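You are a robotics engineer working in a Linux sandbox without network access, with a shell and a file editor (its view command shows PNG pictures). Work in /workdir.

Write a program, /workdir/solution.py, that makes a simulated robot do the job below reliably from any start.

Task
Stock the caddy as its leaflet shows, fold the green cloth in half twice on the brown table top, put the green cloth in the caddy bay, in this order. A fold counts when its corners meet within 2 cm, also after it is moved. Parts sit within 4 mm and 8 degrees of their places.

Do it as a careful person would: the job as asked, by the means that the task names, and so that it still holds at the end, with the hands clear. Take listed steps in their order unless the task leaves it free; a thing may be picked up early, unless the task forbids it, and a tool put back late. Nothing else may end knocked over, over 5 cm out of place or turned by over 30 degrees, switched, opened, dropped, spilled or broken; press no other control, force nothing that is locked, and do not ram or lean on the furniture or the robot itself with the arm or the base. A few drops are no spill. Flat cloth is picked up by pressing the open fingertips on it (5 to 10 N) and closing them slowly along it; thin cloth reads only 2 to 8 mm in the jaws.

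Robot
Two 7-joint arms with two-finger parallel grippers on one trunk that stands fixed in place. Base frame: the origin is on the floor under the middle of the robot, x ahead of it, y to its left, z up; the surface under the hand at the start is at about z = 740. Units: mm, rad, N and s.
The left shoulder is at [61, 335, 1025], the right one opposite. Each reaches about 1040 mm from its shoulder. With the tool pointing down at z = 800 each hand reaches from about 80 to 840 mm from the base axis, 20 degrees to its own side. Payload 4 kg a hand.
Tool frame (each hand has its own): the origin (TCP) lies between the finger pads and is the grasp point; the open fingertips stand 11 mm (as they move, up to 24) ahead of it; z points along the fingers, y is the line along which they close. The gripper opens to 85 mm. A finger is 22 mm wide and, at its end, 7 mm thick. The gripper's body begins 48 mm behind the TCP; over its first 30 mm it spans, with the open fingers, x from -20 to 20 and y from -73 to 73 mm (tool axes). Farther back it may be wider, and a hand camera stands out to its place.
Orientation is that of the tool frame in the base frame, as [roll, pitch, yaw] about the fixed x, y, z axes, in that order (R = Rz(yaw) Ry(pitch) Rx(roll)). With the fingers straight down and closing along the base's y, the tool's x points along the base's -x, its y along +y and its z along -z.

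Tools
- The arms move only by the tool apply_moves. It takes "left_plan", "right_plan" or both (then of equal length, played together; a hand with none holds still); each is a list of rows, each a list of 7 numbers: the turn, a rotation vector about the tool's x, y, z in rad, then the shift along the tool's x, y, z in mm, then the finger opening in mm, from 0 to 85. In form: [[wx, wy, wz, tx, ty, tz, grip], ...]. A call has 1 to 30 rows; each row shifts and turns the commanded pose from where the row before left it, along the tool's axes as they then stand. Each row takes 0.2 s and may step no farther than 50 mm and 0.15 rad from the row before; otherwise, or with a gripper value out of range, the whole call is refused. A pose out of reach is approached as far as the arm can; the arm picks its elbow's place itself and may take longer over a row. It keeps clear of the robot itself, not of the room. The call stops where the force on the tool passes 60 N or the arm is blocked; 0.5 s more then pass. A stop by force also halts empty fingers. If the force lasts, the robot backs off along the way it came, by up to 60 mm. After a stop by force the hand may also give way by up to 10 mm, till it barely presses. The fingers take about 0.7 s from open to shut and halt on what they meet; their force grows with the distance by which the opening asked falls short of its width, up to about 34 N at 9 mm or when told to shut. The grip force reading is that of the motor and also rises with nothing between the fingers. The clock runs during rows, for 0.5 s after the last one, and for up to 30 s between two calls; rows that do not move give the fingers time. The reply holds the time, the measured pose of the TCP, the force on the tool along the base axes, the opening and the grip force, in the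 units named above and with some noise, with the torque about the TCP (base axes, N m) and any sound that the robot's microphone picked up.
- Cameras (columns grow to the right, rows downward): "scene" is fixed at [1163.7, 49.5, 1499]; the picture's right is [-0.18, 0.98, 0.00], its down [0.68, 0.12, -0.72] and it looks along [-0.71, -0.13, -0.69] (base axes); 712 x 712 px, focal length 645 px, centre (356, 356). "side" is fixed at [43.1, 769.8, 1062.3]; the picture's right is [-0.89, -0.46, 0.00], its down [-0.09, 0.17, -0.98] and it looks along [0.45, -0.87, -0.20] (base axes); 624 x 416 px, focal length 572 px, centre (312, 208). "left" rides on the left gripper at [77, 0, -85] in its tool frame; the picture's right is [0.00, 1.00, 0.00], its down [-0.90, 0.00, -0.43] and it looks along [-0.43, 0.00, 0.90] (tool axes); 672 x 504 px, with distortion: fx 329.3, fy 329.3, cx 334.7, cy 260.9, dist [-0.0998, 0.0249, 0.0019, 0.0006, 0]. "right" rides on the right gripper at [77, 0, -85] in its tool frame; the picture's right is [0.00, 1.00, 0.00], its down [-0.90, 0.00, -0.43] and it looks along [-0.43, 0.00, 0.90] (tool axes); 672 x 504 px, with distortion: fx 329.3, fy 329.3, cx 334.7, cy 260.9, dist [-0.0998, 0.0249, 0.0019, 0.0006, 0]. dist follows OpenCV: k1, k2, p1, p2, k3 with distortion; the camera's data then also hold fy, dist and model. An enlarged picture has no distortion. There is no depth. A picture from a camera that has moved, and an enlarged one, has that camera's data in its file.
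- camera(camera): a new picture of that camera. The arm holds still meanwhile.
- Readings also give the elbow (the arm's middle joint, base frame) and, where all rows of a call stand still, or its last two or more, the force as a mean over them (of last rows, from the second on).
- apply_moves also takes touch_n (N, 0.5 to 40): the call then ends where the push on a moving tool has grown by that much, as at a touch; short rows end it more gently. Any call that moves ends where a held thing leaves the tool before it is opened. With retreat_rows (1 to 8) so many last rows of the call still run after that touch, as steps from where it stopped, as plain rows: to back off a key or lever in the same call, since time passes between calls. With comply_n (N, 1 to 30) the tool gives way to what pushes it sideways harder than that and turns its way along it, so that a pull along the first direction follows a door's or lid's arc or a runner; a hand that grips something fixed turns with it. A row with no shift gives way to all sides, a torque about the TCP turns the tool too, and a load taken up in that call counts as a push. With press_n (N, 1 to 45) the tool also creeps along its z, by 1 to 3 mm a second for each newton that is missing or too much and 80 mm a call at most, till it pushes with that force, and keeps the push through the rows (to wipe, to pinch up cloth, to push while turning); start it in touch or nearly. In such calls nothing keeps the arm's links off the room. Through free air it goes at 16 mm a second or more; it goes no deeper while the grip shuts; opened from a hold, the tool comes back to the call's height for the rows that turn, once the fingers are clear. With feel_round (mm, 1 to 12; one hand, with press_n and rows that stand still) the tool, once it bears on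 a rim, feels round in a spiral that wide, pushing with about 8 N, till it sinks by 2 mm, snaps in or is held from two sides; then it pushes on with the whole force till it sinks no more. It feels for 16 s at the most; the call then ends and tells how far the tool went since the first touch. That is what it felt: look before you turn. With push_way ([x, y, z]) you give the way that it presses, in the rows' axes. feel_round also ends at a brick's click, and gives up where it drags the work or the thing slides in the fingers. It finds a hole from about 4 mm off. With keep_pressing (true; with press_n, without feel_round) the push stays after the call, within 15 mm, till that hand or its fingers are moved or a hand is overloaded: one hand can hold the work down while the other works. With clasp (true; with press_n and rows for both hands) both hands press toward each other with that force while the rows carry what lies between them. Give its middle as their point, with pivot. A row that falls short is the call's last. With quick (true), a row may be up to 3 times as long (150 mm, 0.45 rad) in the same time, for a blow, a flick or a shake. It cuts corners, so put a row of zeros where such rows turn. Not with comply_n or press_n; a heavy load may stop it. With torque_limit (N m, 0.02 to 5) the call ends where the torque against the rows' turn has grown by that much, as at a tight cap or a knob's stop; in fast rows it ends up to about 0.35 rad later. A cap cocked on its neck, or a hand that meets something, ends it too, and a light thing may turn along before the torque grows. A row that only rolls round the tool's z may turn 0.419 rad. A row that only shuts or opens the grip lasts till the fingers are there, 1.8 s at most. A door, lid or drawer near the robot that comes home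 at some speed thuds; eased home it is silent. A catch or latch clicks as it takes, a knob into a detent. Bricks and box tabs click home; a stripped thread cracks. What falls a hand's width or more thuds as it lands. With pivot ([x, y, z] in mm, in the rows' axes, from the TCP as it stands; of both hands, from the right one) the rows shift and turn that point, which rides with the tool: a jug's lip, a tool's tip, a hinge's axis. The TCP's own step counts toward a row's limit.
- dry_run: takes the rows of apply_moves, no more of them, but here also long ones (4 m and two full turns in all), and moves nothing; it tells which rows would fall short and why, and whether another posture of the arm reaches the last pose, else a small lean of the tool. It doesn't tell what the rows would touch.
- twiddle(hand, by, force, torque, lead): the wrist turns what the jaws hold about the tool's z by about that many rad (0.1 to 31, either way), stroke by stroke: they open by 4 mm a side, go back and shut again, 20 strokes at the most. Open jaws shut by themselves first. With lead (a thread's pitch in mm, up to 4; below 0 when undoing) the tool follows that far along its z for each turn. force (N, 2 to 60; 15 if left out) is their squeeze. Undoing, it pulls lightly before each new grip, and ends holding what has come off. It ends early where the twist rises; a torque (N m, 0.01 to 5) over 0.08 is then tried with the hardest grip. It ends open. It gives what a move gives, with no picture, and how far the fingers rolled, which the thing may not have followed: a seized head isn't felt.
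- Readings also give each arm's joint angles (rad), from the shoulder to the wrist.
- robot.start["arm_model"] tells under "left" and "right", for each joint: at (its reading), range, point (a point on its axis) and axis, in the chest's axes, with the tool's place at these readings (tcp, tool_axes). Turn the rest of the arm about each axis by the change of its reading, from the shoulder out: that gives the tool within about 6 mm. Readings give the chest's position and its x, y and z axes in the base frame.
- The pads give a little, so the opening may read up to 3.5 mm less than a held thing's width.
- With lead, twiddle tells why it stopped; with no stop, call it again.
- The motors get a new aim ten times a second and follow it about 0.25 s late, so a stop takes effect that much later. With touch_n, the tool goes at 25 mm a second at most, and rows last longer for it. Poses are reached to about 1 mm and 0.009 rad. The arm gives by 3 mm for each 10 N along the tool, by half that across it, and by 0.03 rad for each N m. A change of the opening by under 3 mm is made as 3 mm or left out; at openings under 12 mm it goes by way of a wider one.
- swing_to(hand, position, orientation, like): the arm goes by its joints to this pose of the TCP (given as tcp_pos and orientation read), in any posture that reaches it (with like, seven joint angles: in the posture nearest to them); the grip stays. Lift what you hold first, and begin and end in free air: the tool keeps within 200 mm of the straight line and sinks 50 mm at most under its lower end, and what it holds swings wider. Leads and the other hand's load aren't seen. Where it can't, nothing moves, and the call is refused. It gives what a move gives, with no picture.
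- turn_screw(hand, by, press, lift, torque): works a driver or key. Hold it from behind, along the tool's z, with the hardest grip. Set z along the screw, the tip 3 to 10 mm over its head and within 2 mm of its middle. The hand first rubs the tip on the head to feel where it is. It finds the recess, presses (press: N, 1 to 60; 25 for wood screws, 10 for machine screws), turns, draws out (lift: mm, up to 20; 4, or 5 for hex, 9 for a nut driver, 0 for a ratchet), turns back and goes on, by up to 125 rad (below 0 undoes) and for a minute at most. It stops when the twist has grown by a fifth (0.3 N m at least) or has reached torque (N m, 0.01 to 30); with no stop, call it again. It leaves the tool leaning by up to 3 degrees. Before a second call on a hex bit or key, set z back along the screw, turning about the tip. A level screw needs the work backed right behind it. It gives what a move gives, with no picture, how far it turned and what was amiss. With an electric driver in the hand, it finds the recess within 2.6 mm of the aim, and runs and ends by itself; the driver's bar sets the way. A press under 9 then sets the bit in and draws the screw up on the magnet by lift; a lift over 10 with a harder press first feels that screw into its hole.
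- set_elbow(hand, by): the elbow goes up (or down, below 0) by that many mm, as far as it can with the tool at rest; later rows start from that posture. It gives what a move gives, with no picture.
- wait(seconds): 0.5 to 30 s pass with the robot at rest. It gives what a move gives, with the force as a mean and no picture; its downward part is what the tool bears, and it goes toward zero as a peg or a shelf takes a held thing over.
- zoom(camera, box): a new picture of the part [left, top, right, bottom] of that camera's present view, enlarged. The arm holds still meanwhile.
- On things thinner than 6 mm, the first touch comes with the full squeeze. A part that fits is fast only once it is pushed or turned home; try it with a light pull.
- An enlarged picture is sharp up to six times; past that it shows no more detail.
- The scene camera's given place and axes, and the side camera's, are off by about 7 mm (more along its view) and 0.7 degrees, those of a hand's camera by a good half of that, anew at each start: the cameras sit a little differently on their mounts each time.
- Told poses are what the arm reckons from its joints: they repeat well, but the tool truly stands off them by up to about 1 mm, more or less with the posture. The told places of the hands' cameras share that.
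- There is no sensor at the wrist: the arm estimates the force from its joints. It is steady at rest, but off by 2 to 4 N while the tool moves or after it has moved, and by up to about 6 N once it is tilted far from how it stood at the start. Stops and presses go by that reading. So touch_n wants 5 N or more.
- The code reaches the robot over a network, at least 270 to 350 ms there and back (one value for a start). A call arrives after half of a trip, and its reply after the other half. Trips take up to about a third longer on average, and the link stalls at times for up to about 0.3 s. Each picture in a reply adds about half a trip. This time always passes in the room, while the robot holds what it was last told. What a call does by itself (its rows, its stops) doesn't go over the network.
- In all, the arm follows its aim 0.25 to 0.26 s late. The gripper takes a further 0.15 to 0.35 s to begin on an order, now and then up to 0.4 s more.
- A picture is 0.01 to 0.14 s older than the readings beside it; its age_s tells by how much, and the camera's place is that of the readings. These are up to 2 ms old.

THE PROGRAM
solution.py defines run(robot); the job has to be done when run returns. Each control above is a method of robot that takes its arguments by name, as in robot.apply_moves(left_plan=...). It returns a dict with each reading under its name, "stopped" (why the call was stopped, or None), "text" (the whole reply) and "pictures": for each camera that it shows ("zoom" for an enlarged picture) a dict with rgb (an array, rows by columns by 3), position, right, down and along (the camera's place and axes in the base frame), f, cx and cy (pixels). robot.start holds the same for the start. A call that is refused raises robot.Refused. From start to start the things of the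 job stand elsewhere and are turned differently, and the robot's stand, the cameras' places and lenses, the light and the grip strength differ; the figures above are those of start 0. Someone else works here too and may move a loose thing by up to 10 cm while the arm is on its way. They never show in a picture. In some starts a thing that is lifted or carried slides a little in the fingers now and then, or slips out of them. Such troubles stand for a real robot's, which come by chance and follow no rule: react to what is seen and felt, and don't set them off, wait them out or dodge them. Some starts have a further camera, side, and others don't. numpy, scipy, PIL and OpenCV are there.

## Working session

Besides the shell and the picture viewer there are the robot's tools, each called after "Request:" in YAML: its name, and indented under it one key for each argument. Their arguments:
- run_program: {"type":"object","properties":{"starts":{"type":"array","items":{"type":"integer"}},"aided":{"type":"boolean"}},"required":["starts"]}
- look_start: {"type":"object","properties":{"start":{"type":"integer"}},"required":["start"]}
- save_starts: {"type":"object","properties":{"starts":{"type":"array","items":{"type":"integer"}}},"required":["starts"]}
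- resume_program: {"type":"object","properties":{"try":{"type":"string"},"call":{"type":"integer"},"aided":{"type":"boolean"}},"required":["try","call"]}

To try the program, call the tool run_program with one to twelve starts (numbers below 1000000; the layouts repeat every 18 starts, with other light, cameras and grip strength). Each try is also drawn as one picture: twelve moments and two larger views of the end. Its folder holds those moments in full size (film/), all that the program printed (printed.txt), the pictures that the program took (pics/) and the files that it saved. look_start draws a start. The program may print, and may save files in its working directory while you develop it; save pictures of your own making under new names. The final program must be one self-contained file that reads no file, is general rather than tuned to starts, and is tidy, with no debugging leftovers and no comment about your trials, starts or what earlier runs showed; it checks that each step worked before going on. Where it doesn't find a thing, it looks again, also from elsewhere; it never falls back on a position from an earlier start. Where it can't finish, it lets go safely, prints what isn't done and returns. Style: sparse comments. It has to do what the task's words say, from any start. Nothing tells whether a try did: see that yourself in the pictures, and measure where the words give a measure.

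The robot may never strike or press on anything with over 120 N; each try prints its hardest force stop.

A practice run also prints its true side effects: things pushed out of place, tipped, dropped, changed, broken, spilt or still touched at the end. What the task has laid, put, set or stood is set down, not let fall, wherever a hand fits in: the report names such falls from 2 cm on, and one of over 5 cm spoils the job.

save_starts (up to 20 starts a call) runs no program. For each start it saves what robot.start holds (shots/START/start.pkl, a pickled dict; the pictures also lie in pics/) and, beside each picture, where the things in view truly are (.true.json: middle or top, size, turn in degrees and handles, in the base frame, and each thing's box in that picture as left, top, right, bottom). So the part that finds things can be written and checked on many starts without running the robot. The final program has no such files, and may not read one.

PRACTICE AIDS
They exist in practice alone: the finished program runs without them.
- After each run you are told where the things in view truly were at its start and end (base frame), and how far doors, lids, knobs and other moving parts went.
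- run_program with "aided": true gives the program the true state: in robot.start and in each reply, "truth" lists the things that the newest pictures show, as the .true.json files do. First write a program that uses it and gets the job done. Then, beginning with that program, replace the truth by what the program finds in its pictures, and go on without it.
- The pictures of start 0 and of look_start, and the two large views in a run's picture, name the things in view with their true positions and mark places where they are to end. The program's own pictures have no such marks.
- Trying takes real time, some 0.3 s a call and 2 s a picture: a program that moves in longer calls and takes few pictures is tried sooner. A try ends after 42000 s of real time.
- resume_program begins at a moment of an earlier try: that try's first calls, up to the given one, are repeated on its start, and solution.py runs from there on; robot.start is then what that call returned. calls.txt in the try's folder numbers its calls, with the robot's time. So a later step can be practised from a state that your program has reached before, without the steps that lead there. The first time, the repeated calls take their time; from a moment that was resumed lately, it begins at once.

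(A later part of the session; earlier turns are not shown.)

```bash
cd /workdir; cat src/c_caddy.py src/d_parts.py src/d_sheet.py
```

```text
# ---------------------------------------------------------------- the caddy

class Caddy:
    """The caddy's place. Its own x runs from the block with the holes toward the bay."""
    HALF = (162.5, 100.0)
    BAY = (-86.8, 157.0, 94.4)
    FLOOR, BLOCK, RIM, PEG_TOP = 746.0, 762.0, 770.0, 807.0
    HOLES = ((-127.6, 60.1, 24.4), (-127.6, -62.0, 15.5))
    PEG = (-127.3, -6.0)

    def __init__(self, x, y, turn):
        self.pose = np.array([x, y, turn], float)
        self.centre = np.array([x, y, 0.0])
        self.axes = rotation([0, 0, turn])

    def point(self, x, y, z):
        return self.centre + self.axes @ [x, y, z]

    def own(self, points):
        return (np.asarray(points) - self.centre) @ self.axes

    @property
    def bay(self):
        return self.point((self.BAY[0] + self.BAY[1]) / 2, 0, self.FLOOR)

    def floor(self, point):
        """The height of what bears a thing at this place."""
        own = self.own(point)
        if max(abs(own[:2]) / self.HALF) > 1:
            return TABLE
        sunk = own[0] > self.BAY[0] or any(dist(own, hole) < hole[2] - 8 for hole in self.HOLES)
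        return self.FLOOR if sunk else self.BLOCK

    def outline(self, view):
        """Points on the border of the blue paint as the camera sees it, with their outward normals."""
        (length, width), (near, far, inner) = self.HALF, self.BAY
        sides = [((-length, -85), (-length, 85), (-1, 0), self.BLOCK), ((length, -85), (length, 85), (1, 0), self.RIM),
                 ((near, -70), (near, 70), (1, 0), self.RIM), ((far, -70), (far, 70), (-1, 0), self.RIM)]
        for s in (1, -1):
            sides += [((-75, s * width), (150, s * width), (0, s), self.RIM),
                      ((-155, s * width), (-105, s * width), (0, s), self.BLOCK),
                      ((-65, s * inner), (135, s * inner), (0, -s), self.RIM)]
        rows = [[*p, *n, top, self.FLOOR] for a, b, n, top in sides for p in np.linspace(a, b, 12)]
        rows += [[x + r * n[0], y + r * n[1], -n[0], -n[1], self.BLOCK, self.BLOCK]
                 for x, y, r in self.HOLES for n in ring(32)]
        rows = np.array(rows)
        points, normals = rows[:, :2] @ self.axes.T[:2] + self.centre, rows[:, 2:4] @ self.axes.T[:2]
        facing = ((view.told - points) * normals).sum(1) > 0
        points[:, 2] = np.where(facing, rows[:, 5], rows[:, 4])
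        return points + normals * view.local(points)[:, 2:] * 0.2 / view.focal[0], normals


def spot_caddy(views):
    """Matches the caddy's plan against the blue in the pictures."""
    cells = grid((200, -750), (1050, 600), 4, 764)
    blue = sum(v.sample(cells, v.tone('blue')) * v.shows(cells) for v in views).astype(np.float32)
    patch = grid((-216, -216), (217, 217), 4, 0)
    best = (0, None)
    for turn in np.arange(0, 2 * np.pi, 0.06):
        x, y = np.moveaxis(Caddy(0, 0, turn).own(patch)[..., :2], -1, 0)
        outside = np.maximum(abs(x) - Caddy.HALF[0], abs(y) - Caddy.HALF[1])
        paint = (outside < 4) & ((outside > -11) | (x < Caddy.BAY[0]))
        kernel = paint - 0.6 * (~paint & (outside < 22))
        score = cv2.filter2D(blue, -1, (kernel / paint.sum()).astype(np.float32), borderType=cv2.BORDER_CONSTANT)
        k = np.unravel_index(np.argmax(score), score.shape)
        if score[k] > best[0]:
            best = (score[k], Caddy(*cells[k][:2], turn))
    return best[1] if best[0] > 0.3 else None


def fit_caddy(caddy, views, reaches, mount=None, covers=()):
    """Snaps the caddy to the pictures' edges, and with it the camera's `mount` if given. None if it won't fit."""
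    free = 3 if mount is None else 9
    images = [v.contrast('blue') for v in views]
    for reach in reaches:
        found, expected = [], 0
        for view, image in zip(views, images):
            points, normals = caddy.outline(view)
            shown = view.shows(points) & ~view.hidden(points, covers)
            hits, sound = view.edges(points, normals, image, reach, 18)
            sound &= shown
            expected += ((normals[shown] @ caddy.axes)[:, :2] ** 2).sum(0)
            found.append((view, view.local(hits[sound]), caddy.own(points[sound]), normals[sound] @ caddy.axes))
        if sum(len(f[1]) for f in found) < 20:
            return None

        def misses(x):
            trial, shift = Caddy(*x[:3]), None if mount is None else x[3:]
            return np.concatenate([((trial.own(v.lift(rays, p[:, 2], shift)) - p) * n).sum(1)
                                   for v, rays, p, n in found] + [x[3:] / MOUNT_SPREAD[:free - 3]] * 4)

        start = caddy.pose if mount is None else np.r_[caddy.pose, mount]
        fit = least_squares(misses, start, loss='cauchy', f_scale=reach / 6,
                            x_scale=np.r_[3, 3, 0.02, MOUNT_SPREAD][:free])
        caddy = Caddy(*fit.x[:3])
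        if mount is not None:
            mount[:] = fit.x[3:]
    normals = np.concatenate([f[3] for f in found])
    agreeing = (normals[abs(fit.fun[:len(normals)]) < 1.2, :2] ** 2).sum(0)
    return caddy if np.all(agreeing > np.maximum(0.55 * expected, 4)) else None


# ---------------------------------------------------------------- the parts

class Part:
    """A round part. Its mark is the cylinder (colour, radius, from and to what height) by which it is seen."""

    def __init__(self, name, radius, height, mark, hold, seat):
        self.name, self.radius, self.height = name, radius, height
        self.tone, self.mark = mark[0], mark[1:]
        self.mark_middle, self.hold, self.seat = (mark[2] + mark[3]) / 2, hold, seat
        self.reversible = seat[2] == Caddy.BLOCK
        self.entry = Caddy.PEG_TOP if self.reversible else Caddy.BLOCK
        self.foot, self.axis, self.in_camera, self.seated = None, Z, None, False

    def rims(self, foot, axis, mark=None):
        radius, low, high = mark or self.mark
        a = unit(np.cross(axis, X if abs(axis[0]) < 0.7 else Y))
        rim = radius * ring(48) @ np.array([a, np.cross(axis, a), axis])
        return np.r_[foot + low * axis + rim, foot + high * axis + rim]

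    def body(self, foot, axis, margin=0):
        return self.rims(foot, axis, (self.radius + margin, -margin, self.height + margin))

    @property
    def standing(self):
        return self.axis[2] > 0.96


def leaflet_parts():
    """The parts in the order of the leaflet's steps, each with its seat in the caddy."""
    return [Part('filler tub', 24.5, 42, ('red', 24.4, 34.2, 41.7), 25, (*Caddy.HOLES[0][:2], Caddy.FLOOR)),
            Part('roller sleeve', 17, 76, ('yellow', 16.7, 1.7, 76.1), 44, (*Caddy.PEG, Caddy.BLOCK)),
            Part('stain bottle', 14.5, 66, ('grey', 10.4, 51.3, 66), 24, (*Caddy.HOLES[1][:2], Caddy.FLOOR))]


def fit_part(view, part, placing, spread, reaches=(5, 2.5, 1.5)):
    """Fits the mark's silhouette; placing(x) gives (foot, axis). Gives them and the share of the edge that agrees."""
    ways, axes, x = ring(60), view.pose()[1], np.zeros(len(spread))

    def extremes(x):
        rims = part.rims(*placing(x))
        d = view.local(rims)
        out = d / d[:, 2:] @ ways.T
        return rims[out.argmax(0)], out.max(0), d[:, 2].mean()

    for reach in reaches:
        points, _, depth = extremes(x)
        # The glossy cap has no steady colour of its own: close by, any edge will do.
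        image = view.shades if part.tone == 'grey' and reach <= 3 else view.contrast(part.tone)
        hits, sound = view.edges(points, ways @ axes.T, image, reach, 7)
        if sound.sum() < 12:
            return (*placing(x), 0.0)
        d = view.local(hits)
        seen = (d / d[:, 2:] * ways).sum(1)
        fit = least_squares(lambda x: np.r_[((extremes(x)[1] - seen) * depth)[sound], x / spread], x,
                            loss='cauchy', f_scale=reach / 5, x_scale=spread)
        x = fit.x
    agree = (abs(fit.fun[:sound.sum()]) < 0.5 + depth / 500).sum() / max(view.shows(points).sum(), 24)
    return (*placing(x), agree)


def guess_part(view, part, floor, leaning):
    """Poses (foot, axis) that would explain a blob of the mark's colour: leaning, or else standing or lying."""
    if leaning:
        axes = np.concatenate([np.sin(a) * ring(16) + np.cos(a) * Z for a in (0.35, 0.7, 1.0, 1.3)])
        stances = [(None, z, axes) for z in range(755, 840, 7)]
    else:
        stances = [(level, level + rise, axes) for level in (TABLE, Caddy.FLOOR, Caddy.BLOCK)
                   for rise, axes in ((part.mark_middle, [Z]), (part.radius, ring(36)))]
    mask = cv2.morphologyEx(view.tone(part.tone).astype(np.uint8), cv2.MORPH_OPEN, np.ones((3, 3)))
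    for contour in cv2.findContours(mask, cv2.RETR_EXTERNAL, cv2.CHAIN_APPROX_SIMPLE)[0]:
        blob = cv2.convexHull(contour).astype(np.float32) + 0.5
        m = cv2.moments(blob)
        if m['m00'] < 40 or cv2.contourArea(contour) < 0.5 * m['m00']:
            continue
        ray = view.ray([m['m10'] / m['m00'], m['m01'] / m['m00']])
        for level, z, axes in stances:
            mark = view.lift(ray, z)
            borne = max(map(floor, mark + 45 * ring(6))) > TABLE if leaning else floor(mark) == level
            if not (borne and 250 < mark[0] < 1050 and abs(mark[1]) < 750 and view.shows(mark)):
                continue
            for axis in axes:
                foot = mark - part.mark_middle * axis
                if leaning and not -4 < foot[2] - part.radius * np.hypot(*axis[:2]) - TABLE < 30:
                    continue
                shape = view.hull(part.rims(foot, axis))
                common = cv2.intersectConvexConvex(shape, blob)[0]
                if common > (0.35 if leaning else 0.5) * (cv2.contourArea(shape) + m['m00'] - common):
                    yield foot, axis


def evidence(view, part, foot, axis):
    """How much more of the mark's colour the picture has inside its silhouette than just round it."""
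    shape = view.hull(part.rims(foot, axis))[:, 0] - 0.5
    low = np.maximum(shape.min(0).astype(int) - 12, 0)
    high = np.maximum(shape.max(0).astype(int) + 13, 0)
    window = np.s_[low[1]:high[1], low[0]:high[0]]
    clear, colour = view.clear[window], view.tone(part.tone)[window]
    if not clear.any():
        return 0.0
    inside = cv2.fillConvexPoly(np.zeros(clear.shape, np.uint8), ((shape - low) * 16).astype(np.int32), 1, shift=4)
    around = clear & (cv2.dilate(inside, np.ones((17, 17))) > cv2.dilate(inside, np.ones((3, 3))))
    inside = clear & (inside > 0)
    if not around.any() or inside.sum() <= 0.4 * cv2.contourArea(shape):
        return 0.0
    return float(colour[inside].mean() - 1.5 * colour[around].mean())


def flanks(view, part, foot, axis):
    """How far the picture has an edge along both sides of the body, from 0 to 1."""
    side = unit(np.cross(axis, foot - view.eye))
    line = foot + np.linspace(0.08, 0.7, 12)[:, None] * part.height * axis
    share = 1.0
    for way in (side, -side):
        points = line[:, None] + (part.radius + np.linspace(-2.4, 2.4, 5))[:, None] * way
        shades = view.sample(points, view.shades)
        step = np.linalg.norm(shades[:, 2:] - shades[:, :-2], axis=-1).max(1)
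        share *= np.mean(np.clip((step - 3) / 8, 0, 1) * view.shows(points[:, 2]))
    return float(share)


def spot_part(views, part, floor):
    """The pose (foot, axis) on which two pictures from different places agree best, or None."""
    def colour(pose):
        scores = sorted(evidence(view, part, *pose) for view in views)
        return (scores[-1] + 2 * scores[-2]) / 3

    def merit(pose):
        return colour(pose) + np.mean([flanks(view, part, *pose) for view in views])

    def moved(pose, turn, shift=0):
        axis = rotation(turn) @ pose[1]
        return pose[0] + part.mark_middle * (pose[1] - axis) + shift, axis

    def guesses(leaning):
        return [pose for view in views for pose in guess_part(view, part, floor, leaning)]

    def polished(pose):
        for size, way in product((1, 1, 0.5, 0.5), np.eye(6) * np.repeat([0.12, 3], 3)):
            pose = max((moved(pose, k * way[:3], k * way[3:]) for k in (0, size, -size)), key=merit)
        return pose

    best = max(guesses(False), key=lambda pose: colour(pose) + 0.06 * pose[1][2], default=None)
    if best and not best[1][2]:
        best = max((moved(best, a * Z) for a in np.radians(range(0, 360, 5))), key=merit)
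    if best: note('    flat', part.name[:6], best[1], round(colour(best), 2), round(merit(best), 2))  #dev
    if not (best and (colour(best) > 0.62 if best[1][2] else merit(best) > 1.2)):
        likely = [pose for pose in guesses(True) if colour(pose) > 0.15]
        leaning = max(map(polished, sorted(likely, key=merit)[-5:]), key=merit, default=None)
        if leaning: note('    lean', part.name[:6], leaning[1], round(colour(leaning), 2), round(merit(leaning), 2))  #dev
        if leaning and merit(leaning) > 1.1 and leaning[1][2] < 0.96:
            best = leaning
        elif not best or colour(best) < 0.45 and merit(best) < 1.0:
            return None
    return moved(best, np.pi * Z) if part.reversible and best[1][1] > 0 and best[1][2] < 0.1 else best
# ---------------------------------------------------------------- the cloth

CLOTH = np.array([305.0, 365.0])


def disc(radius):
    return cv2.getStructuringElement(cv2.MORPH_ELLIPSE, (2 * radius + 1,) * 2)


def largest(mask):
    """The mask's largest patch, without holes."""
    contours = cv2.findContours(mask.astype(np.uint8), cv2.RETR_EXTERNAL, cv2.CHAIN_APPROX_NONE)[0]
    patch = np.zeros(mask.shape, np.uint8)
    return cv2.drawContours(patch, [max(contours, key=cv2.contourArea)], -1, 1, -1) if contours else patch


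def spot_cloth(views):
    """The middle of the green that the pictures show on the table, or None."""
    cells = grid((280, -600), (1000, 750), 4, TABLE)
    green = sum(v.sample(cells, v.tone('green')) * v.shows(cells) for v in views) > 0.5
    patch = cells[largest(cv2.morphologyEx(green.astype(np.uint8), cv2.MORPH_CLOSE, disc(2))) > 0]
    return patch.mean(0) if len(patch) > 300 else None


class Sheet:
    """The cloth's outline in one picture, laid on the height z: a point for each square millimetre."""

    def __init__(self, view, around, z=TABLE + 1.5):
        cells = grid(around - 380, around + 380, 1, z)
        shown = view.shows(cells)
        green = (view.sample(cells, view.tone('green')) > 0.5) & shown
        green = largest(cv2.morphologyEx(cv2.morphologyEx(green.astype(np.uint8), cv2.MORPH_CLOSE, disc(5)),
                                         cv2.MORPH_OPEN, disc(2)))
        if green.sum() < 3000:
            raise Failed('the cloth is not in view')
        # A pale stripe may run along the edge; it is less red than the table.
        red, near = view.sample(cells, view.hues[0]), cv2.dilate(green, disc(6)) > 0
        table = np.percentile(red[(cv2.dilate(green, disc(14)) > 0) & ~near & shown], 70)
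        pale = (red < table - 0.17) & (view.sample(cells, view.hues[1]) < 0.05) & near & shown
        self.view, self.cells, self.mask = view, cells, largest(pale | (green > 0))
        self.points = cells[self.mask > 0]
        self.centre, self.area = self.points.mean(0), len(self.points)

    def edge(self, origin, way):
        """Where the line from the origin along `way` leaves the cloth."""
        offsets = self.points - origin
        along = (offsets @ way)[abs(offsets @ np.cross(Z, way)) < 8]
        if len(along) < 200:
            raise Failed('the cloth lies oddly')
        return origin + way * (np.sort(along)[-48:].mean() + 1.5)

    def unmoved(self, view, near):
        """Whether a later picture shows the outline still in its place round that point."""
        close = (np.linalg.norm((self.cells - near)[..., :2], axis=-1) < 170) & view.shows(self.cells)
        green = view.sample(self.cells, view.tone('green'))
        inner, outer = (change(self.mask, disc(8)) != change(self.mask, disc(20)) for change in (cv2.erode, cv2.dilate))
        note('  unmoved', (inner & close).sum(), green[inner & close].mean(), green[outer & close].mean())  #dev
        return green[inner & close].sum() > 0.8 * (inner & close).sum() > 400 and green[outer & close].mean() < 0.1

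    def turn(self):
        """The direction of the sides that run most nearly away from the robot."""
        return wrap(np.radians(cv2.minAreaRect(self.points[:, :2].astype(np.float32))[2]), np.pi / 2)

    def corners(self, turn):
        """Near right, far right, far left and near left; NaN for one that is hidden."""
        found = []
        for way in (heading(turn + np.pi / 4 * k) for k in (-3, -1, 1, 3)):
            corner = self.points[np.argpartition(self.points @ way, -100)[-100:]].mean(0) + 6 * way
            found.append(corner if self.view.shows(corner + 9 * ring(8)).all() else np.full(3, np.nan))
        return np.array(found)


def sound_corners(corners):
    """The flat cloth's corners, with one that is hidden or rucked up rebuilt from the rest. None if they don't fit."""
    sides = np.roll(corners, -1, 0) - corners
    misfit = np.nan_to_num(abs(np.linalg.norm(sides, axis=1) - np.tile(CLOTH, 2)), nan=99)
    if np.all(misfit < 9):
        return corners
    loose = [k for k in range(4) if misfit[k - 3] < 9 and misfit[k - 2] < 9]
    if not loose:
        return None
    k, corners = min(loose, key=lambda k: abs(sides[k - 3] @ sides[k - 2])), corners.copy()
    corners[k] = corners[k - 1] + corners[k - 3] - corners[k - 2]
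    return corners


def calibrate_on_cloth(sheets, mount):
    """Sets the camera's `mount` so that its pictures of the flat cloth agree. Gives the corners, or None."""
    turn = sheets[0].turn()
    rays = [s.view.local(s.corners(turn)) for s in sheets]

    def lifted(x):
        seen = np.array([s.view.lift(r, TABLE + 1.5, x) for s, r in zip(sheets, rays)])
        return seen, np.nansum(seen, 0) / np.where(np.isfinite(seen).any(0), np.isfinite(seen).sum(0), np.nan)

    def misses(x):
        seen, corners = lifted(x)
        sides = np.linalg.norm(corners - np.roll(corners, -1, 0), axis=1) - np.tile(CLOTH, 2)
        return np.nan_to_num(np.r_[(seen - corners)[..., :2].ravel(), sides, x / MOUNT_SPREAD * 0.7])

    x = least_squares(misses, mount, loss='soft_l1', x_scale=MOUNT_SPREAD).x
    fit = least_squares(misses, x, loss='cauchy', x_scale=MOUNT_SPREAD)
    seen, corners = lifted(fit.x)
    if (np.linalg.norm(seen - corners, axis=-1) < 3).sum() < 8:
        return None
    mount[:] = fit.x
    return sound_corners(corners)



def front_edge(views, cloth):
    """The table's edge between the cloth and the robot, a line that all views show: a point on it, and its normal."""
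    best = (0, None, None)
    for turn in np.arange(-0.12, 0.121, 0.006):
        cells = at(cloth, 0) + grid((-380, -200), (-100, 200), 1, TABLE)[:, ::5] @ rotation(turn * Z).T
        scores = []
        for view in views:
            shades, shown = view.sample(cells, view.shades), view.shows(cells)
            brown = (view.sample(cells, view.hues[0]) > 0.08)[4:] & shown[4:] & shown[:-4]
            change = np.minimum(np.linalg.norm(shades[4:] - shades[:-4], axis=-1), 20)
            scores.append((change * brown).mean(1))
        score = np.prod(scores, 0)
        k = np.argmax(score)
        if score[k] > best[0]:
            near = slice(max(k - 4, 0), k + 5)
            best = (score[k], np.average(cells[2:-2, 40][near], 0, score[near]), heading(turn))
    note('  edge', round(best[0] ** (1 / 3), 1), best[1], best[2] * 57)  #dev
    return best[1:] if best[0] > 5 ** len(views) else None
```

```bash
cd /workdir; cat src/f_stock.py; cat dev/shim.py dev/x8.py dev/lg.py dev/t29.py dev/data.py dev/mont.py
```

```text
# ---------------------------------------------------------------- stocking

def hand_points(grip):
    """Points on the outside of the fingers, the gripper and its camera, in the tool frame."""
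    tip, half = tip_reach(grip), grip / 2
    points = [(x * wide, y * side, z) for x in (-1, 0, 1) for y in (-1, 1) for wide, side, z in (
        (11, half, tip), (11, half + 8, tip), (11, half + 11, tip - 18), (12, half + 16, tip - 35), (16, half + 27, tip - 48),
        (20, 63 + grip / 8, -52), (20, 63 + grip / 8, -80), (20, 30, -48))]
    points += [(*p[:2], z) for p in 45 * ring(12) for z in (-80, -120)]
    points += [(x, y, -72) for x in (45, 65, 95) for y in (-46, -23, 0, 23, 46)]
    return np.array(points, float)


def clearance(points, posts):
    """Least distance of the points from upright cylinders (place, radius, top)."""
    return min([np.maximum(np.hypot(*(points[:, :2] - place[:2]).T) - radius, points[:, 2] - top).min()
                for place, radius, top in posts] + [99.0])


def upright_tilt(axis):
    """How far the hand leans, away from its camera, when a part with this axis in the tool frame is upright."""
    return np.arctan2(axis[0], -axis[2])


def resting_tilt(axis):
    """The tilt at which the hand sets such a part down: upright if it can lean that far, else lying."""
    if abs(axis[1]) > 0.7:
        return 0.0
    tilt = upright_tilt(axis)
    return tilt if abs(tilt) < 0.7 else wrap(tilt + np.pi / 2, np.pi)


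class Stocking:
    """Finds the caddy and the parts and seats them, with the right hand. `held` is (foot, axis) in the tool frame."""

    def __init__(self, rig):
        self.rig, self.arm, self.parts = rig, rig.right, leaflet_parts()
        self.caddy, self.held, self.span, self.misses = None, None, 0, 0

    def views_round(self, place):
        turns = (-1, 0, 1) if self.arm.pose()[3] < np.pi else (1, 0, -1)
        return [self.arm.look_at(place - 35 * k * Y, np.pi + k * np.pi / 2, 400) for k in turns]

    def survey(self):
        """Finds the caddy and the parts beside it, and sets the hand camera's mount by the caddy."""
        arm = self.arm
        views = self.rig.start_views()
        older = [view for view in views if view.mount is arm.mount]
        guess = spot_caddy(older) or spot_caddy(views)
        arm.swing(arm.vantage(guess.centre if guess else arm.position, np.pi, 400))
        for attempt in range(4):
            views = self.views_round((guess.centre if guess else at((560, -300 + 150 * attempt), 0)) + 95 * Y)
            guess = spot_caddy(views)
            self.caddy = guess and fit_caddy(guess, views + older, (14, 8, 4, 3), arm.mount)
            if self.caddy:
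                self.spot_parts(views)
                return
            arm.mount[:], older = 0, []
            guess = guess or spot_caddy(self.rig.fixed_views())
        raise Failed('the caddy was not found')

    def refit(self, views, guess=None):
        """Sharpens the caddy's place; tells whether the pictures show it where it was, or where guessed."""
        covers = [part.body(part.foot, part.axis, 3) for part in self.parts if part.foot is not None]
        caddy = fit_caddy(guess or self.caddy, views, (14, 8, 4, 3) if guess else (5, 3, 2), covers=covers)
        note('  caddy', caddy and caddy.point(-127, 0, 0) - self.caddy.point(-127, 0, 0))  #dev
        if caddy:
            self.caddy = caddy
            for part in self.parts:
                part.foot = caddy.point(*part.seat) if part.seated else part.foot
        return caddy is not None

    def find_caddy(self):
        for offset in (0, 150 * Y, -150 * Y):
            views = self.views_round(self.caddy.centre + offset)
            if self.refit(views, spot_caddy(views)):
                return
        raise Failed('the caddy was not found again')

    def spot_parts(self, views):
        """Notes where the pictures show the parts that are still loose; gives those."""
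        poses = {part: spot_part(views, part, self.caddy.floor) for part in self.parts if not part.seated}
        for part, pose in poses.items():
            part.foot, part.axis = pose or (part.foot, part.axis)
            told(self.rig, part, pose and pose[0], f'spot {pose and pose[1]}')  #dev
        return [part for part, pose in poses.items() if pose]

    def find(self, part):
        """Looks for the part where it was last seen, and then over the rest of the table."""
        places = [self.caddy.centre + offset for offset in (150 * Y, 0, 330 * Y, -200 * Y)]
        for place in places if part.foot is None else [part.foot, *places]:
            views = self.views_round(place)
            self.refit(views)
            if part in self.spot_parts(views):
                return
        raise Failed(f'the {part.name} was not found')

    def posts(self, but):
        """What stands on the table and on the caddy."""
        posts = [(self.caddy.point(*Caddy.PEG, 0), 8, Caddy.PEG_TOP)]
        for part in self.parts:
            if part is not but and part.foot is not None:
                top = part.body(part.foot, part.axis)[:, 2].max()
                posts += [(part.foot + k * part.height * part.axis, part.radius, top) for k in (0, 0.5, 1)]
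        return posts

    def room(self, part, position, yaw, lean, grip):
        """How much room the hand has in this pose."""
        points = position + hand_points(grip) @ attitude(yaw, lean).T
        own = self.caddy.own(points)
        outside = (abs(own[:, :2]) - Caddy.HALF).max(1)
        inside = np.min([own[:, 0] - Caddy.BAY[0], Caddy.BAY[1] - own[:, 0], Caddy.BAY[2] - abs(own[:, 1])], 0)
        above = 2 * (own[:, 2] - np.where(own[:, 0] < Caddy.BAY[0] - 8, Caddy.BLOCK, Caddy.RIM))
        # The leaflet may stand right behind a far part, leaning back.
        behind = max(part.body(part.foot, part.axis, 8)[:, 0].max(), self.caddy.centre[0] + Caddy.HALF[0] + 20)
        return min(clearance(points, self.posts(part)), np.max([outside, inside, above], 0).min(),
                   (behind + 0.4 * (points[:, 2] - TABLE) - points[:, 0]).min())

    def grasps(self, part):
        """Ways to take the part: the TCP's place, the yaw, the tilt and the span between the jaws."""
        across = 2 * part.radius
        if part.standing:
            for yaw, tilt in product(np.arange(24) * np.pi / 12, np.arange(-4, 5) * 0.15):
                yield part.foot + Z * (part.hold + tip_reach(across) * np.cos(tilt) + 11 * abs(tilt)), yaw, tilt, across
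            return
        ways = list(product(range(0, 4, 1 if part.axis[2] < 0.25 else 2), np.arange(-2, 3) * 0.25, (0, -1, 1)))
        # To stand a lying part up the hand leans far over its top, and there is room for that only toward the right.
        for quarter, tilt, shift in ways + [(0, 0.95, 0)] * bool(part.axis[1] < -0.8):
            yaw, span = angle_of(part.axis) + quarter * np.pi / 2, part.height if quarter % 2 else across
            along = attitude(yaw, tilt * heading(yaw))[:, 2]
            tip = part.foot + part.axis * part.height / 2 + 8 * along + shift * (4 if quarter % 2 else 9) * heading(yaw)
            tip[2] = max(tip[2], part.body(part.foot, part.axis)[:, 2].min() + 5 + 11 * np.sin(abs(tilt)))
            yield tip - tip_reach(span) * along, yaw, tilt, span

    def best_grasp(self, part):
        """The one with most room, or None. The hand leans only as far as the reach asks, or to stand the part up."""
        options = []
        for position, yaw, tilt, span in self.grasps(part):
            lean = tilt * heading(yaw)
            axis = part.axis @ attitude(yaw, lean)
            if self.arm.reaches(position + 60 * Z, yaw, lean) and -0.65 < resting_tilt(axis) < 0.9:
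                room = self.room(part, position, yaw, lean, min(span + 18, 85))
                stands = -axis[2] > 0.78 and room > 4
                turn = abs(self.arm.roll(position, yaw, lean) - np.pi)
                merit = min(room, 20) + 40 * stands - 25 * abs(tilt) - 12 * (span == part.height) - turn
                options += [(merit, position, yaw, tilt, span)] * bool(room > 3)
        note('  grasp merit', options and round(max(o[0] for o in options)))  #dev
        return max(options, key=lambda o: o[0])[1:] if options else None

    def nudge(self, part):
        """Draws the part away from the caddy's walls with the shut fingertips on top of it."""
        arm, caddy, middle = self.arm, self.caddy, part.foot + 0.45 * part.height * part.axis
        own, top = caddy.own(middle)[:2], middle[2] + (0.55 * part.height if part.standing else part.radius)
        out = own - np.clip(own, np.negative(Caddy.HALF), Caddy.HALF)
        way = unit(caddy.axes[:, :2] @ out if out.any() else at(caddy.bay - middle, 0))
        above = at(middle, top + tip_reach(0) + 12)
        yaws = [yaw for yaw in angle_of(way) + np.arange(4) * np.pi / 2 if arm.reaches(above + 50 * Z, yaw)]
        if not yaws:
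            raise Failed(f'the {part.name} is out of reach')
        yaw = max(yaws, key=lambda a: min(self.room(part, above - 12 * Z, a, LEVEL, 0), 6) + 9 * abs(heading(a) @ way))
        arm.fly(above, yaw, grip=0)
        arm.go(dict(by=-20 * Z), touch_n=6, step=3)
        note('nudge', arm.position - above, arm.read('contact_force'), way)  #dev
        arm.go(dict(by=22 * way), dict(by=40 * Z), step=5)

    def seat_yaw(self, part):
        """The yaw with most room at the part's seat."""
        options = []
        for yaw in self.caddy.pose[2] + np.arange(0, 2 * np.pi, np.pi / 8):
            lean = upright_tilt(self.held[1]) * heading(yaw)
            position = self.caddy.point(*part.seat) - attitude(yaw, lean) @ self.held[0]
            if self.arm.reaches(position + 80 * Z, yaw, lean):
                room = self.room(part, position, yaw, lean, 2 * part.radius + 14)
                inward = -heading(yaw) @ unit(self.caddy.centre - at(position, 0))
                options.append((min(room, 18) + 3 * inward - abs(self.arm.roll(position, yaw, lean) - np.pi), yaw))
        if not options:
            raise Mishap(f'the seat of the {part.name} is out of reach')
        return max(options)[1]

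    def measure(self, view, part, reaches):
        """Sharpens the part's place; tells whether the picture shows it there."""
        mark = part.foot + part.mark_middle * part.axis

        def placing(x):
            axis = rotation(x[2] * Z) @ part.axis
            return mark + at(x, 0) - part.mark_middle * axis, axis

        # A mark that is about as long as it is wide tells nothing of the direction.
        swing = 0.01 if abs(part.mark[2] - part.mark[1] - 2 * part.mark[0]) > 20 else 1e-4
        foot, axis, agree = fit_part(view, part, placing, np.array([2, 2, swing]) * reaches[0], reaches)
        told(self.rig, part, foot, f'measure {agree:.2f} {evidence(view, part, foot, axis):.2f}')  #dev
        if agree > 0.3:
            part.foot, part.axis = foot, axis
        return agree > 0.3 and evidence(view, part, foot, axis) > 0.3

    def pick(self, part, position, yaw, tilt, span):
        arm, self.span = self.arm, span
        lean, middle = tilt * heading(yaw), part.height / 2
        offset = position - part.foot - middle * part.axis
        above = Z * (part.body(part.foot, part.axis)[:, 2].max() + 18 + tip_reach(self.span) - position[2])
        arm.fly(arm.pulled_in(at(position, CRUISE), lean), yaw, lean, grip=min(self.span + 18, 85))
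        for reaches in ((9, 5, 2.5), (4, 2.5, 1.5)):
            if not self.measure(arm.look(), part, reaches):
                raise Mishap(f'the {part.name} is not where it was')
            position = part.foot + middle * part.axis + offset
            arm.go(dict(to=position + above))
        if arm.go(dict(to=position + above - 10 * Z), dict(to=position), touch_n=12):
            raise Mishap(f'the hand met something on its way to the {part.name}')
        arm.go(dict(grip=self.span - 12), rest=2)
        note('grip', part.name, arm.width, arm.read('finger_force'), 'tilt', round(tilt, 2), 'yaw', round(yaw, 2))  #dev
        if not self.holding():
            raise Mishap(f'the {part.name} is not in the jaws')
        view = arm.look()
        self.measure(view, part, (3, 2, 1.5))
        self.note_held(view, part)

    def holding(self):
        return abs(self.arm.width - self.span + 1) < 5

    def note_held(self, view, part):
        self.held = (part.foot - self.arm.position) @ self.arm.axes, part.axis @ self.arm.axes
        part.in_camera = view.local(part.foot), part.axis @ view.pose()[1]

    def in_hand(self, view, part):
        """Notes how the part now sits in the jaws: as before, unless the picture clearly shows that it slid."""
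        if not self.holding():
            raise Mishap(f'the {part.name} slipped')
        (eye, axes), grasp, across = view.pose(), self.arm.position, self.arm.axes[:, 1]
        foot, axis = eye + axes @ part.in_camera[0], axes @ part.in_camera[1]

        def fit(sunk, tipped):
            def placing(x):
                turn = rotation((tipped + x[2]) * across)
                return grasp + turn @ (foot - grasp) - (sunk + x[0]) * Z + x[1] * np.cross(across, Z), turn @ axis
            return fit_part(view, part, placing, np.array([4, 3, 0.05]), (3, 2, 1.5))

        now = fit(0, 0)
        for tips in ([0], np.arange(-3, 4) * 0.1):
            if now[2] < 0.7:
                best = max((fit(sunk, tipped) for sunk in range(0, 21, 3) for tipped in tips),
                           key=lambda f: f[2] - np.linalg.norm(f[0] - foot) / 200)
                now = best if best[2] > now[2] + 0.15 else now
        note('  in hand', (now[0] - foot) @ self.arm.axes, 57 * (now[1] - axis), round(now[2], 2), self.arm.width)  #dev
        part.foot, part.axis = now[:2] if now[2] > 0.7 and np.linalg.norm(now[0] - foot) > 2 else (foot, axis)
        told(self.rig, part, part.foot, 'held')  #dev
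        self.note_held(view, part)

    def ground(self, part, points):
        """The height of what stands at or close to each of these places."""
        over_caddy = (abs(self.caddy.own(points)[..., :2]) < np.add(Caddy.HALF, 12)).all(-1)
        heights = np.where(over_caddy, Caddy.RIM, TABLE)
        for place, radius, top in self.posts(part):
            heights = np.maximum(heights, top * (np.linalg.norm((points - place)[..., :2], axis=-1) < radius + 11))
        return heights

    def carry(self, part, foot, yaw, tilt):
        """Takes the held part's foot to that place by the lowest way: straight, or round by the bay."""
        arm, lean = self.arm, tilt * heading(yaw)
        start = arm.pose()
        end = arm.changed(start, dict(to=foot - attitude(yaw, lean) @ self.held[0], yaw=yaw, lean=lean))
        core = np.linspace(self.held[0], self.held[0] + part.height * self.held[1], 5)
        points, shares = np.r_[hand_points(self.span), part.body(*self.held), core], np.linspace(0, 1, 41)[:, None]

        def route(bow, turned):
            poses = start + (end - start) * np.where(np.arange(8) < 3, shares, np.minimum(shares / turned, 1))
< truncated lines 267-302 >
...ush_way=(-Z @ arm.axes).tolist())
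            note('  felt', arm.position - goal)  #dev
        return arm.position[2] - goal[2] < min(depth - 4, 12)

    def release(self, part):
        part.foot, part.axis = self.arm.position + self.arm.axes @ self.held[0], self.arm.axes @ self.held[1]
        self.held = None
        self.arm.go(dict(grip=min(self.span + 12, 85)))
        self.arm.go(dict(by=Z * (part.height - part.hold + 25)))

    def set_in_bay(self, part):
        """Sets the held part down in the bay: upright if it can be, else lying with its top toward the right."""
        middle, tilt = self.caddy.bay, resting_tilt(self.held[1])
        axes = {yaw: attitude(yaw, tilt * heading(yaw)) @ self.held[1] for yaw in np.pi * np.array([1.5, 1.25, 1, 0.75, 0.5])}
        yaw = min(axes, key=lambda a: (not self.arm.reaches(middle + 90 * Z, a, tilt * heading(a)), round(2 * axes[a][1])))
        foot = middle - at(part.height / 2 * axes[yaw], part.body(np.zeros(3), axes[yaw])[:, 2].min())
        self.carry(part, foot + 40 * Z, yaw, tilt)
        self.arm.go(dict(by=-20 * Z))
        self.arm.go(dict(by=-24 * Z), touch_n=7, step=4)
        self.release(part)

    def sits(self, view, part):
        self.refit([view])
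        seat = self.caddy.point(*part.seat)
        foot, _, agree = fit_part(view, part, lambda x: (seat + x, Z), np.array([4, 4, 0.7]), (3, 2, 1.5))
        told(self.rig, part, foot, f'sits {agree:.2f} {foot - seat}')  #dev
        return agree > 0.4 and dist(foot, seat) < 4 and abs(foot[2] - seat[2]) < 6

    def advance(self, part):
        """One round with the part: stands it up if it has fallen over, else seats it. Tells whether it then sits."""
        if dist(part.foot, self.caddy.point(*part.seat)) < 10:
            if self.sits(self.arm.look_at(part.foot, self.caddy.pose[2] + np.pi, 240), part):
                return True
        grasp = self.best_grasp(part)
        self.misses += 1
        if grasp is None or self.misses % 3 == 0:
            self.nudge(part)
            return False
        self.pick(part, *grasp)
        self.misses = 0
        if not part.standing:
            self.set_in_bay(part)
            return False
        for _ in range(3):
            self.line_up(part)
            if self.insert(part):
                self.release(part)
                return self.sits(self.arm.look(), part)
        raise Mishap(f'the {part.name} does not go into its seat')

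    def let_go(self, part):
        """Frees the hand after a mishap; a part that it still holds is set down first."""
        if self.held is not None and self.holding():
            self.set_in_bay(part)
        self.held = None
        self.arm.go(dict(grip=min(self.span + 18, 85)))

    def stock(self, part):
        for attempt in range(14):
            try:
                if attempt or part.foot is None:
                    self.let_go(part)
                    self.find(part)
                if self.advance(part):
                    part.seated, part.foot, part.axis = True, self.caddy.point(*part.seat), Z
                    return
            except Mishap as mishap:
                note('MISHAP', mishap)  #dev
                self.arm.look(); self.rig.fixed_views()  #dev
                continue
        self.let_go(part)
        raise Failed(f'the {part.name} could not be seated')

# ---- dev shim
import builtins, time, pickle
np.set_printoptions(precision=1, suppress=True, linewidth=200)
LOG = open('log.txt', 'w'); T0 = time.time(); KEPT = []; _TR = {}
def note(*a): builtins.print(*a, file=LOG, flush=True)
def TRUTH(rig):
    for t in rig.reading.get('truth') or []: _TR[t['name']] = t
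    return _TR
def keep(arm, picture):
    KEPT.append(dict(hand=arm.name, pic={k: v for k, v in picture.items() if k != 'rgb'}, mount=arm.mount.copy(), width=arm.width,
                     pos=arm.position, axes=arm.axes, time=arm.rig.reading['time_s'], truth={k: v for k, v in TRUTH(arm.rig).items() if 'mailer' not in k}))
    pickle.dump(KEPT, open('kept.pkl', 'wb'))
def told(rig, part, foot, tag):
    t = TRUTH(rig).get(part.name)
    if t: note('  ', tag, part.name[:6], 'pic', len(KEPT) - 1, 'err', None if foot is None else foot + part.axis * part.height / 2 - t['centre'], 'tilt', t.get('tilt'), 't', rig.reading['time_s'])
LAY={0: [440, 133, 1047], 1: [513, 178, 1006], 2: [452, 84, 1089], 3: [518, 167, 1016], 4: [451, 91, 1085], 5: [507, 197, 997], 6: [376, 18, 991], 7: [498, 218, 982], 8: [450, 91, 1073], 9: [456, 56, 983], 10: [453, 77, 1071], 11: [376, -6, 1084], 12: [534, 100, 1018], 13: [375, 29, 1032], 14: [512, 181, 1012], 15: [432, 159, 1090], 16: [453, 82, 1039], 17: [376, 10, 1022]}
def layout(robot):
    p=np.array(robot.start['left_tcp_pos']); return min(LAY,key=lambda k:np.linalg.norm(p-LAY[k]))
def true_corners(rig): return np.array(TRUTH(rig)['green cloth']['own_corners'])
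def gaps(rig, tag):
    if 'green cloth' not in TRUTH(rig): return note(tag, 't', rig.reading['time_s'])
    C = true_corners(rig); t = TRUTH(rig)['green cloth']
    note(tag, C.astype(int).tolist(), np.array([np.linalg.norm(C[i]-C[j]) for i, j in [(0,1),(3,2),(0,3),(1,2),(0,2),(1,3)]]).round().astype(int), t['top_z'], t['lies_open'], 't', rig.reading['time_s'], 'wall', round(time.time()-T0))
def peek(rig, P, half=170, cam='scene'):
    pic = rig.robot.start['pictures'].get(cam)
    if pic is None: return
    v = View(pic); u = v.project(P); k = half * v.focal[0] / v.local(P)[2]; H, W = pic['rgb'].shape[:2]
    box = [int(max(0, u[0]-k)), int(max(0, u[1]-k)), int(min(W, u[0]+k)), int(min(H, u[1]+k))]
    if box[2] - box[0] > 20 and box[3] - box[1] > 20: rig.robot.zoom(camera=cam, box=box)
CAD = {0:(570,-308),1:(617,-214),2:(559,-338),3:(586,-272),4:(513,-364),5:(610,-221),6:(521,-358),7:(538,-224),8:(556,-333),9:(604,-321),10:(553,-318),11:(550,-361),12:(587,-319),13:(600,-366),14:(668,-265),15:(571,-253),16:(568,-298),17:(545,-367)}
def layout(rig): return min(CAD, key=lambda k: dist(CAD[k], TRUTH(rig)['blue caddy']['centre']))
LAYS = [0, 1, 2, 3, 4, 5, 7, 10, 12, 15, 16, 17]
def run(robot):
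    rig = Rig(robot); L, R = rig.left, rig.right
    k = layout(rig); n = LAYS.index(k)
    f1 = (0, 0.17)
    helped = True
    st = ((30, 36, 44, 54)[n // 3], *((1, 1), (-1, 0), (-1, 1))[n % 3])
    note('VAR', k, st)
    try:
        place = spot_cloth(rig.start_views())
        L.swing(L.home)
        job = Stocking(rig); job.survey()
        for p in job.parts: job.stock(p)
        note('stocked t', rig.reading['time_s'], 'wall', round(time.time() - T0))
        R.park()
        job = Folding(rig, job.caddy)
        place = job.first_fold(*job.survey(place), *f1)
        place = job.second_fold(place, helped)
        place = job.slide(place, 1)
        L.park()
        job.stow(place, *st)
        R.go(dict(grip=85)); sheet, C = job.measure(R, job.caddy.bay, 300); note('inbay', sheet.area, job.caddy.own(C)[:, :2].ravel())
    except Exception as e:
        import traceback; note('ERR', repr(e), traceback.format_exc()); rig.fixed_views()
import sys,glob,re,ast,numpy as np
# compact log view: corner 0 absolute, the others relative to it when close; max gap
tags=sys.argv[2].split(',') if len(sys.argv)>2 else None
for r in sorted(glob.glob(f'runs/{sys.argv[1]}*'),key=lambda s:int(s.split('start')[1])):
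    if len(sys.argv)>3 and r.split('start')[1] not in sys.argv[3].split(','): continue
    L=open(r+'/log.txt').read().splitlines()
    print('==',r.split('start')[1],*[l[4:] for l in L if l.startswith('VAR')],'w:',*[l.split(' w ')[1].split()[0] for l in L if l.startswith('pinch ')])
    for l in L:
        m=re.match(r'(\w+) (\[\[.*\]\]) \[(.*?)\] (\S+) (\S+)',l)
        if m and (not tags or m[1] in tags):
            C=np.array(ast.literal_eval(m[2])); G=list(map(int,m[3].split()))
            if m[1]=='fold1': print('  fold1',*(C[1]-C[0])[:2],'/',*(C[2]-C[3])[:2]); continue
            z=C[:,2].min(); C[:,2]-=z; C[:,:2]-=np.median(C[:,:2],0).astype(int)
            print('  ',m[1],' '.join(','.join(map(str,c if c[2]>6 else c[:2])) for c in C),'|',max(G),max(round(np.linalg.norm((a-b)[:2])) for a in C for b in C))
        elif l.startswith('ERR'): print('  ',l[:70])
# kinematic mock of the cloth part: checks reach and hand-hand distance for all layouts
import sys; sys.path.insert(0,'dev')
from data import *
g=src(); notes=[]; g.update(note=lambda *a:notes.append(a),gaps=lambda *a:None,peek=lambda *a:None,true_corners=lambda r:np.zeros((4,3))); globals().update(g)
class Rb: pass
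VERB=len(sys.argv)>1; WH=[None]; np.set_printoptions(precision=0,suppress=True)
def mock(rig,stat,cad):
    def play(plans,**o):
        for k in range(len(next(iter(plans.values())))):
            for arm,rows in plans.items():
                r=np.array(rows[k]); A=arm.axes; p=arm.position+A@r[3:6]; A=A@rotation(r[:3]); arm.grip=r[6]
                assert np.linalg.norm(r[:3])<0.15 and np.linalg.norm(r[3:6])<50,r
                rig.reading[f'{arm.name}_tcp_pos']=p; rig.reading[f'{arm.name}_orientation']=Rotation.from_matrix(A).as_euler('xyz')
                yaw,lean=yaw_and_lean(A); stat[arm.name]=max(stat.get(arm.name,0),np.linalg.norm(arm.to_wrist(p,lean)))
                if VERB and arm is rig.right and (np.linalg.norm(arm.to_wrist(p,lean))>712 or dist(rig.right.to_wrist(p,lean)+rig.right.shoulder,rig.left.shoulder)<115): print('   R',p,round(np.linalg.norm(arm.to_wrist(p,lean))),rig.right.to_wrist(p,lean)+rig.right.shoulder,rig.left.shoulder,round(arm.grip))
                stat['x']=min(stat.get('x',999),(arm.to_wrist(p,lean)+arm.shoulder)[0])
                stat['near']=min(stat.get('near',999),np.linalg.norm(arm.to_wrist(p,lean)))
                stat['roll']=min(stat.get('roll',9),np.pi-abs(arm.roll(p,yaw,lean)-np.pi)) if np.linalg.norm(lean)<.7 else stat.get('roll',9); stat['base']=min(stat.get('base',999),dist(rig.right.to_wrist(p,lean)+rig.right.shoulder,rig.left.shoulder)) if arm is rig.right else stat.get('base',999)
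            pts=[a.position+np.r_[hand_points(a.grip),[(*q[:2],z) for q in 46*ring(12) for z in range(-140,-330,-30)]]@a.axes.T for a in (rig.left,rig.right)]
            D=np.linalg.norm(pts[0][:,None]-pts[1],axis=-1); a_,b_=np.unravel_index(D.argmin(),D.shape)
            if D.min()<stat.get('gap',999) and D.min()<25 and VERB: WH[0]=(round(D.min()),(pts[0][a_]-rig.left.position)@rig.left.axes,(pts[1][b_]-rig.right.position)@rig.right.axes,rig.left.position,rig.right.position,rig.left.grip,rig.right.grip)
            stat['gap']=min(stat.get('gap',999),D.min())
            P=np.r_[pts[0],pts[1]]; stat['parts']=min(stat.get('parts',999),clearance(P,stat['posts']))
            own=cad.own(P); outside=(abs(own[:,:2])-Caddy.HALF).max(1); inside=np.min([own[:,0]-Caddy.BAY[0],Caddy.BAY[1]-own[:,0],Caddy.BAY[2]-abs(own[:,1])],0)
            stat['wall']=min(stat.get('wall',99),np.max([outside,inside,own[:,2]-770],0).min())
            stat['table']=min(stat.get('table',99),np.maximum(P[:,2]-740,FRONT-P[:,0]).min())
    rig.play=play
class S:
    area=0
    def __init__(s,C): s.C=np.array(C,float); s.centre=s.C.mean(0)
    def edge(s,o,w):
        P=s.C[:,:2].astype(np.float32); t=0
        while cv2.pointPolygonTest(P,tuple((o+t*w)[:2]),False)>0: t+=1
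        return o+t*w
    def unmoved(s,*a): return True
    def corners(s,t): return s.C
for i in range(18):
    r=Rb(); r.start=start(i); rig=Rig(r); rig.reading=dict(rig.reading); T=truth(i); c=T['blue caddy']; cad=Caddy(*c['centre'][:2],np.radians(c['yaw']+90))
    J=Folding(rig,cad); C=np.array(T['green cloth']['own_corners']); L,R=rig.left,rig.right
    FRONT=T['brown table top']['top'][0]-350; J.note_edge(np.array([T['brown table top']['top'][0]-350,0,740]),X)
    for a in (L,R): rig.reading[f'{a.name}_tcp_pos']=a.home; rig.reading[f'{a.name}_orientation']=Rotation.from_matrix(attitude(np.pi)).as_euler('xyz'); a.look=lambda:None
    rect=lambda a,b,c,d:[J.point(a,c,744),J.point(b,c,744),J.point(b,d,744),J.point(a,d,744)]
    out=[]
    def phase(f):
        stat=dict(posts=[(cad.point(*p.seat),p.radius,p.seat[2]+p.height) for p in leaflet_parts()]); mock(rig,stat,cad); v=f(); del stat['posts']
        out.append(' '.join(f'{k[0]}{round(float(v),1 if k=="roll" else None)}' for k,v in stat.items())); return v
    notes.clear(); J.pinch=lambda arms,*a:[a.go(dict(grip=0)) for a in arms]; g['true_corners']=lambda r:np.zeros((4,3))
    p=phase(lambda:J.first_fold(S(C),C))
    def rect(a,b,c,d,sl): o=J.point(0,250,744); A=rotation(-sl*Z); return [o+A@[x,y,0] for x,y in ((a,c),(b,c),(b,d),(a,d))]
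    g['Sheet']=lambda *a:S(rect(0,152,-182,182,.17)); p=phase(lambda:J.second_fold(p))
    def push():
        q=J.slide(p,1); L.park(); return q
    S.turn=lambda s:-.17
    g['Sheet']=lambda *a:S(rect(0,152,0,182,.17)); p=phase(push)
    g['Sheet']=lambda *a:S(rect(-27,125,0,182,0)); phase(lambda:J.stow(p,(30,54)[i%2],(-1,-1,1)[i%3],(0,1,1)[i%3]))
    if VERB: print(WH[0]); WH[0]=None
    print(i,'out',round(notes[0][1],1),' | '.join(out))
import json,glob,pickle,numpy as np,cv2,sys,os
np.set_printoptions(precision=2,suppress=True,linewidth=200)
sys.path.insert(0,'/workdir/dev')
from mont import mont,save
def src(*names):
    g={}
    for f in sorted(glob.glob('/workdir/src/[a-y]_*.py')):
        if not names or os.path.basename(f)[0] in names: exec(compile(open(f).read(),f,'exec'),g)
    return g
def truth(i):
    T={}
    for f in sorted(glob.glob(f'/workdir/shots/{i}/pics/*.true.json')):
        for t in json.load(open(f))['things']: T[t['name']]=t
    return T
def start(i): return pickle.load(open(f'/workdir/shots/{i}/start.pkl','rb'))
def load(f):
    j=json.load(open(f[:-4]+'.json')); p={k:(np.array(v) if isinstance(v,list) else v) for k,v in j.items()}
    p['rgb']=cv2.imread(f)[...,::-1].copy(); return p
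def kept(run):
    K=pickle.load(open(f'/workdir/runs/{run}/kept.pkl','rb'))
    F=[f for f in sorted(glob.glob(f'/workdir/runs/{run}/pics/*.png')) if '/000_' not in f and (f.endswith('left.png') or f.endswith('right.png'))]
    for k,f in zip(K,F): k['pic']['rgb']=cv2.imread(f)[...,::-1].copy(); k['file']=f
    return K[:len(F)]
import pickle,sys,numpy as np,cv2
def mont(ims,cols,scale=1.0,labels=None):
    ims=[cv2.resize(i,None,fx=scale,fy=scale,interpolation=cv2.INTER_AREA) if scale!=1 else i.copy() for i in ims]
    h=max(i.shape[0] for i in ims);w=max(i.shape[1] for i in ims)
    rows=(len(ims)+cols-1)//cols
    M=np.zeros((rows*h,cols*w,3),np.uint8)
    for k,i in enumerate(ims):
        i=np.ascontiguousarray(i)
        if labels: cv2.putText(i,str(labels[k]),(5,22),0,0.7,(255,255,0),2)
        M[k//cols*h:k//cols*h+i.shape[0],k%cols*w:k%cols*w+i.shape[1]]=i
    return M
def save(p,M): cv2.imwrite(p,M[...,::-1])
if __name__=='__main__':
    for a,rng in enumerate([range(0,9),range(9,18)]):
        S=[pickle.load(open(f'shots/{i}/start.pkl','rb')) for i in rng]
        save(f'dev/scene{a}.png',mont([s['pictures']['scene']['rgb'] for s in S],3,0.8,list(rng)))
```

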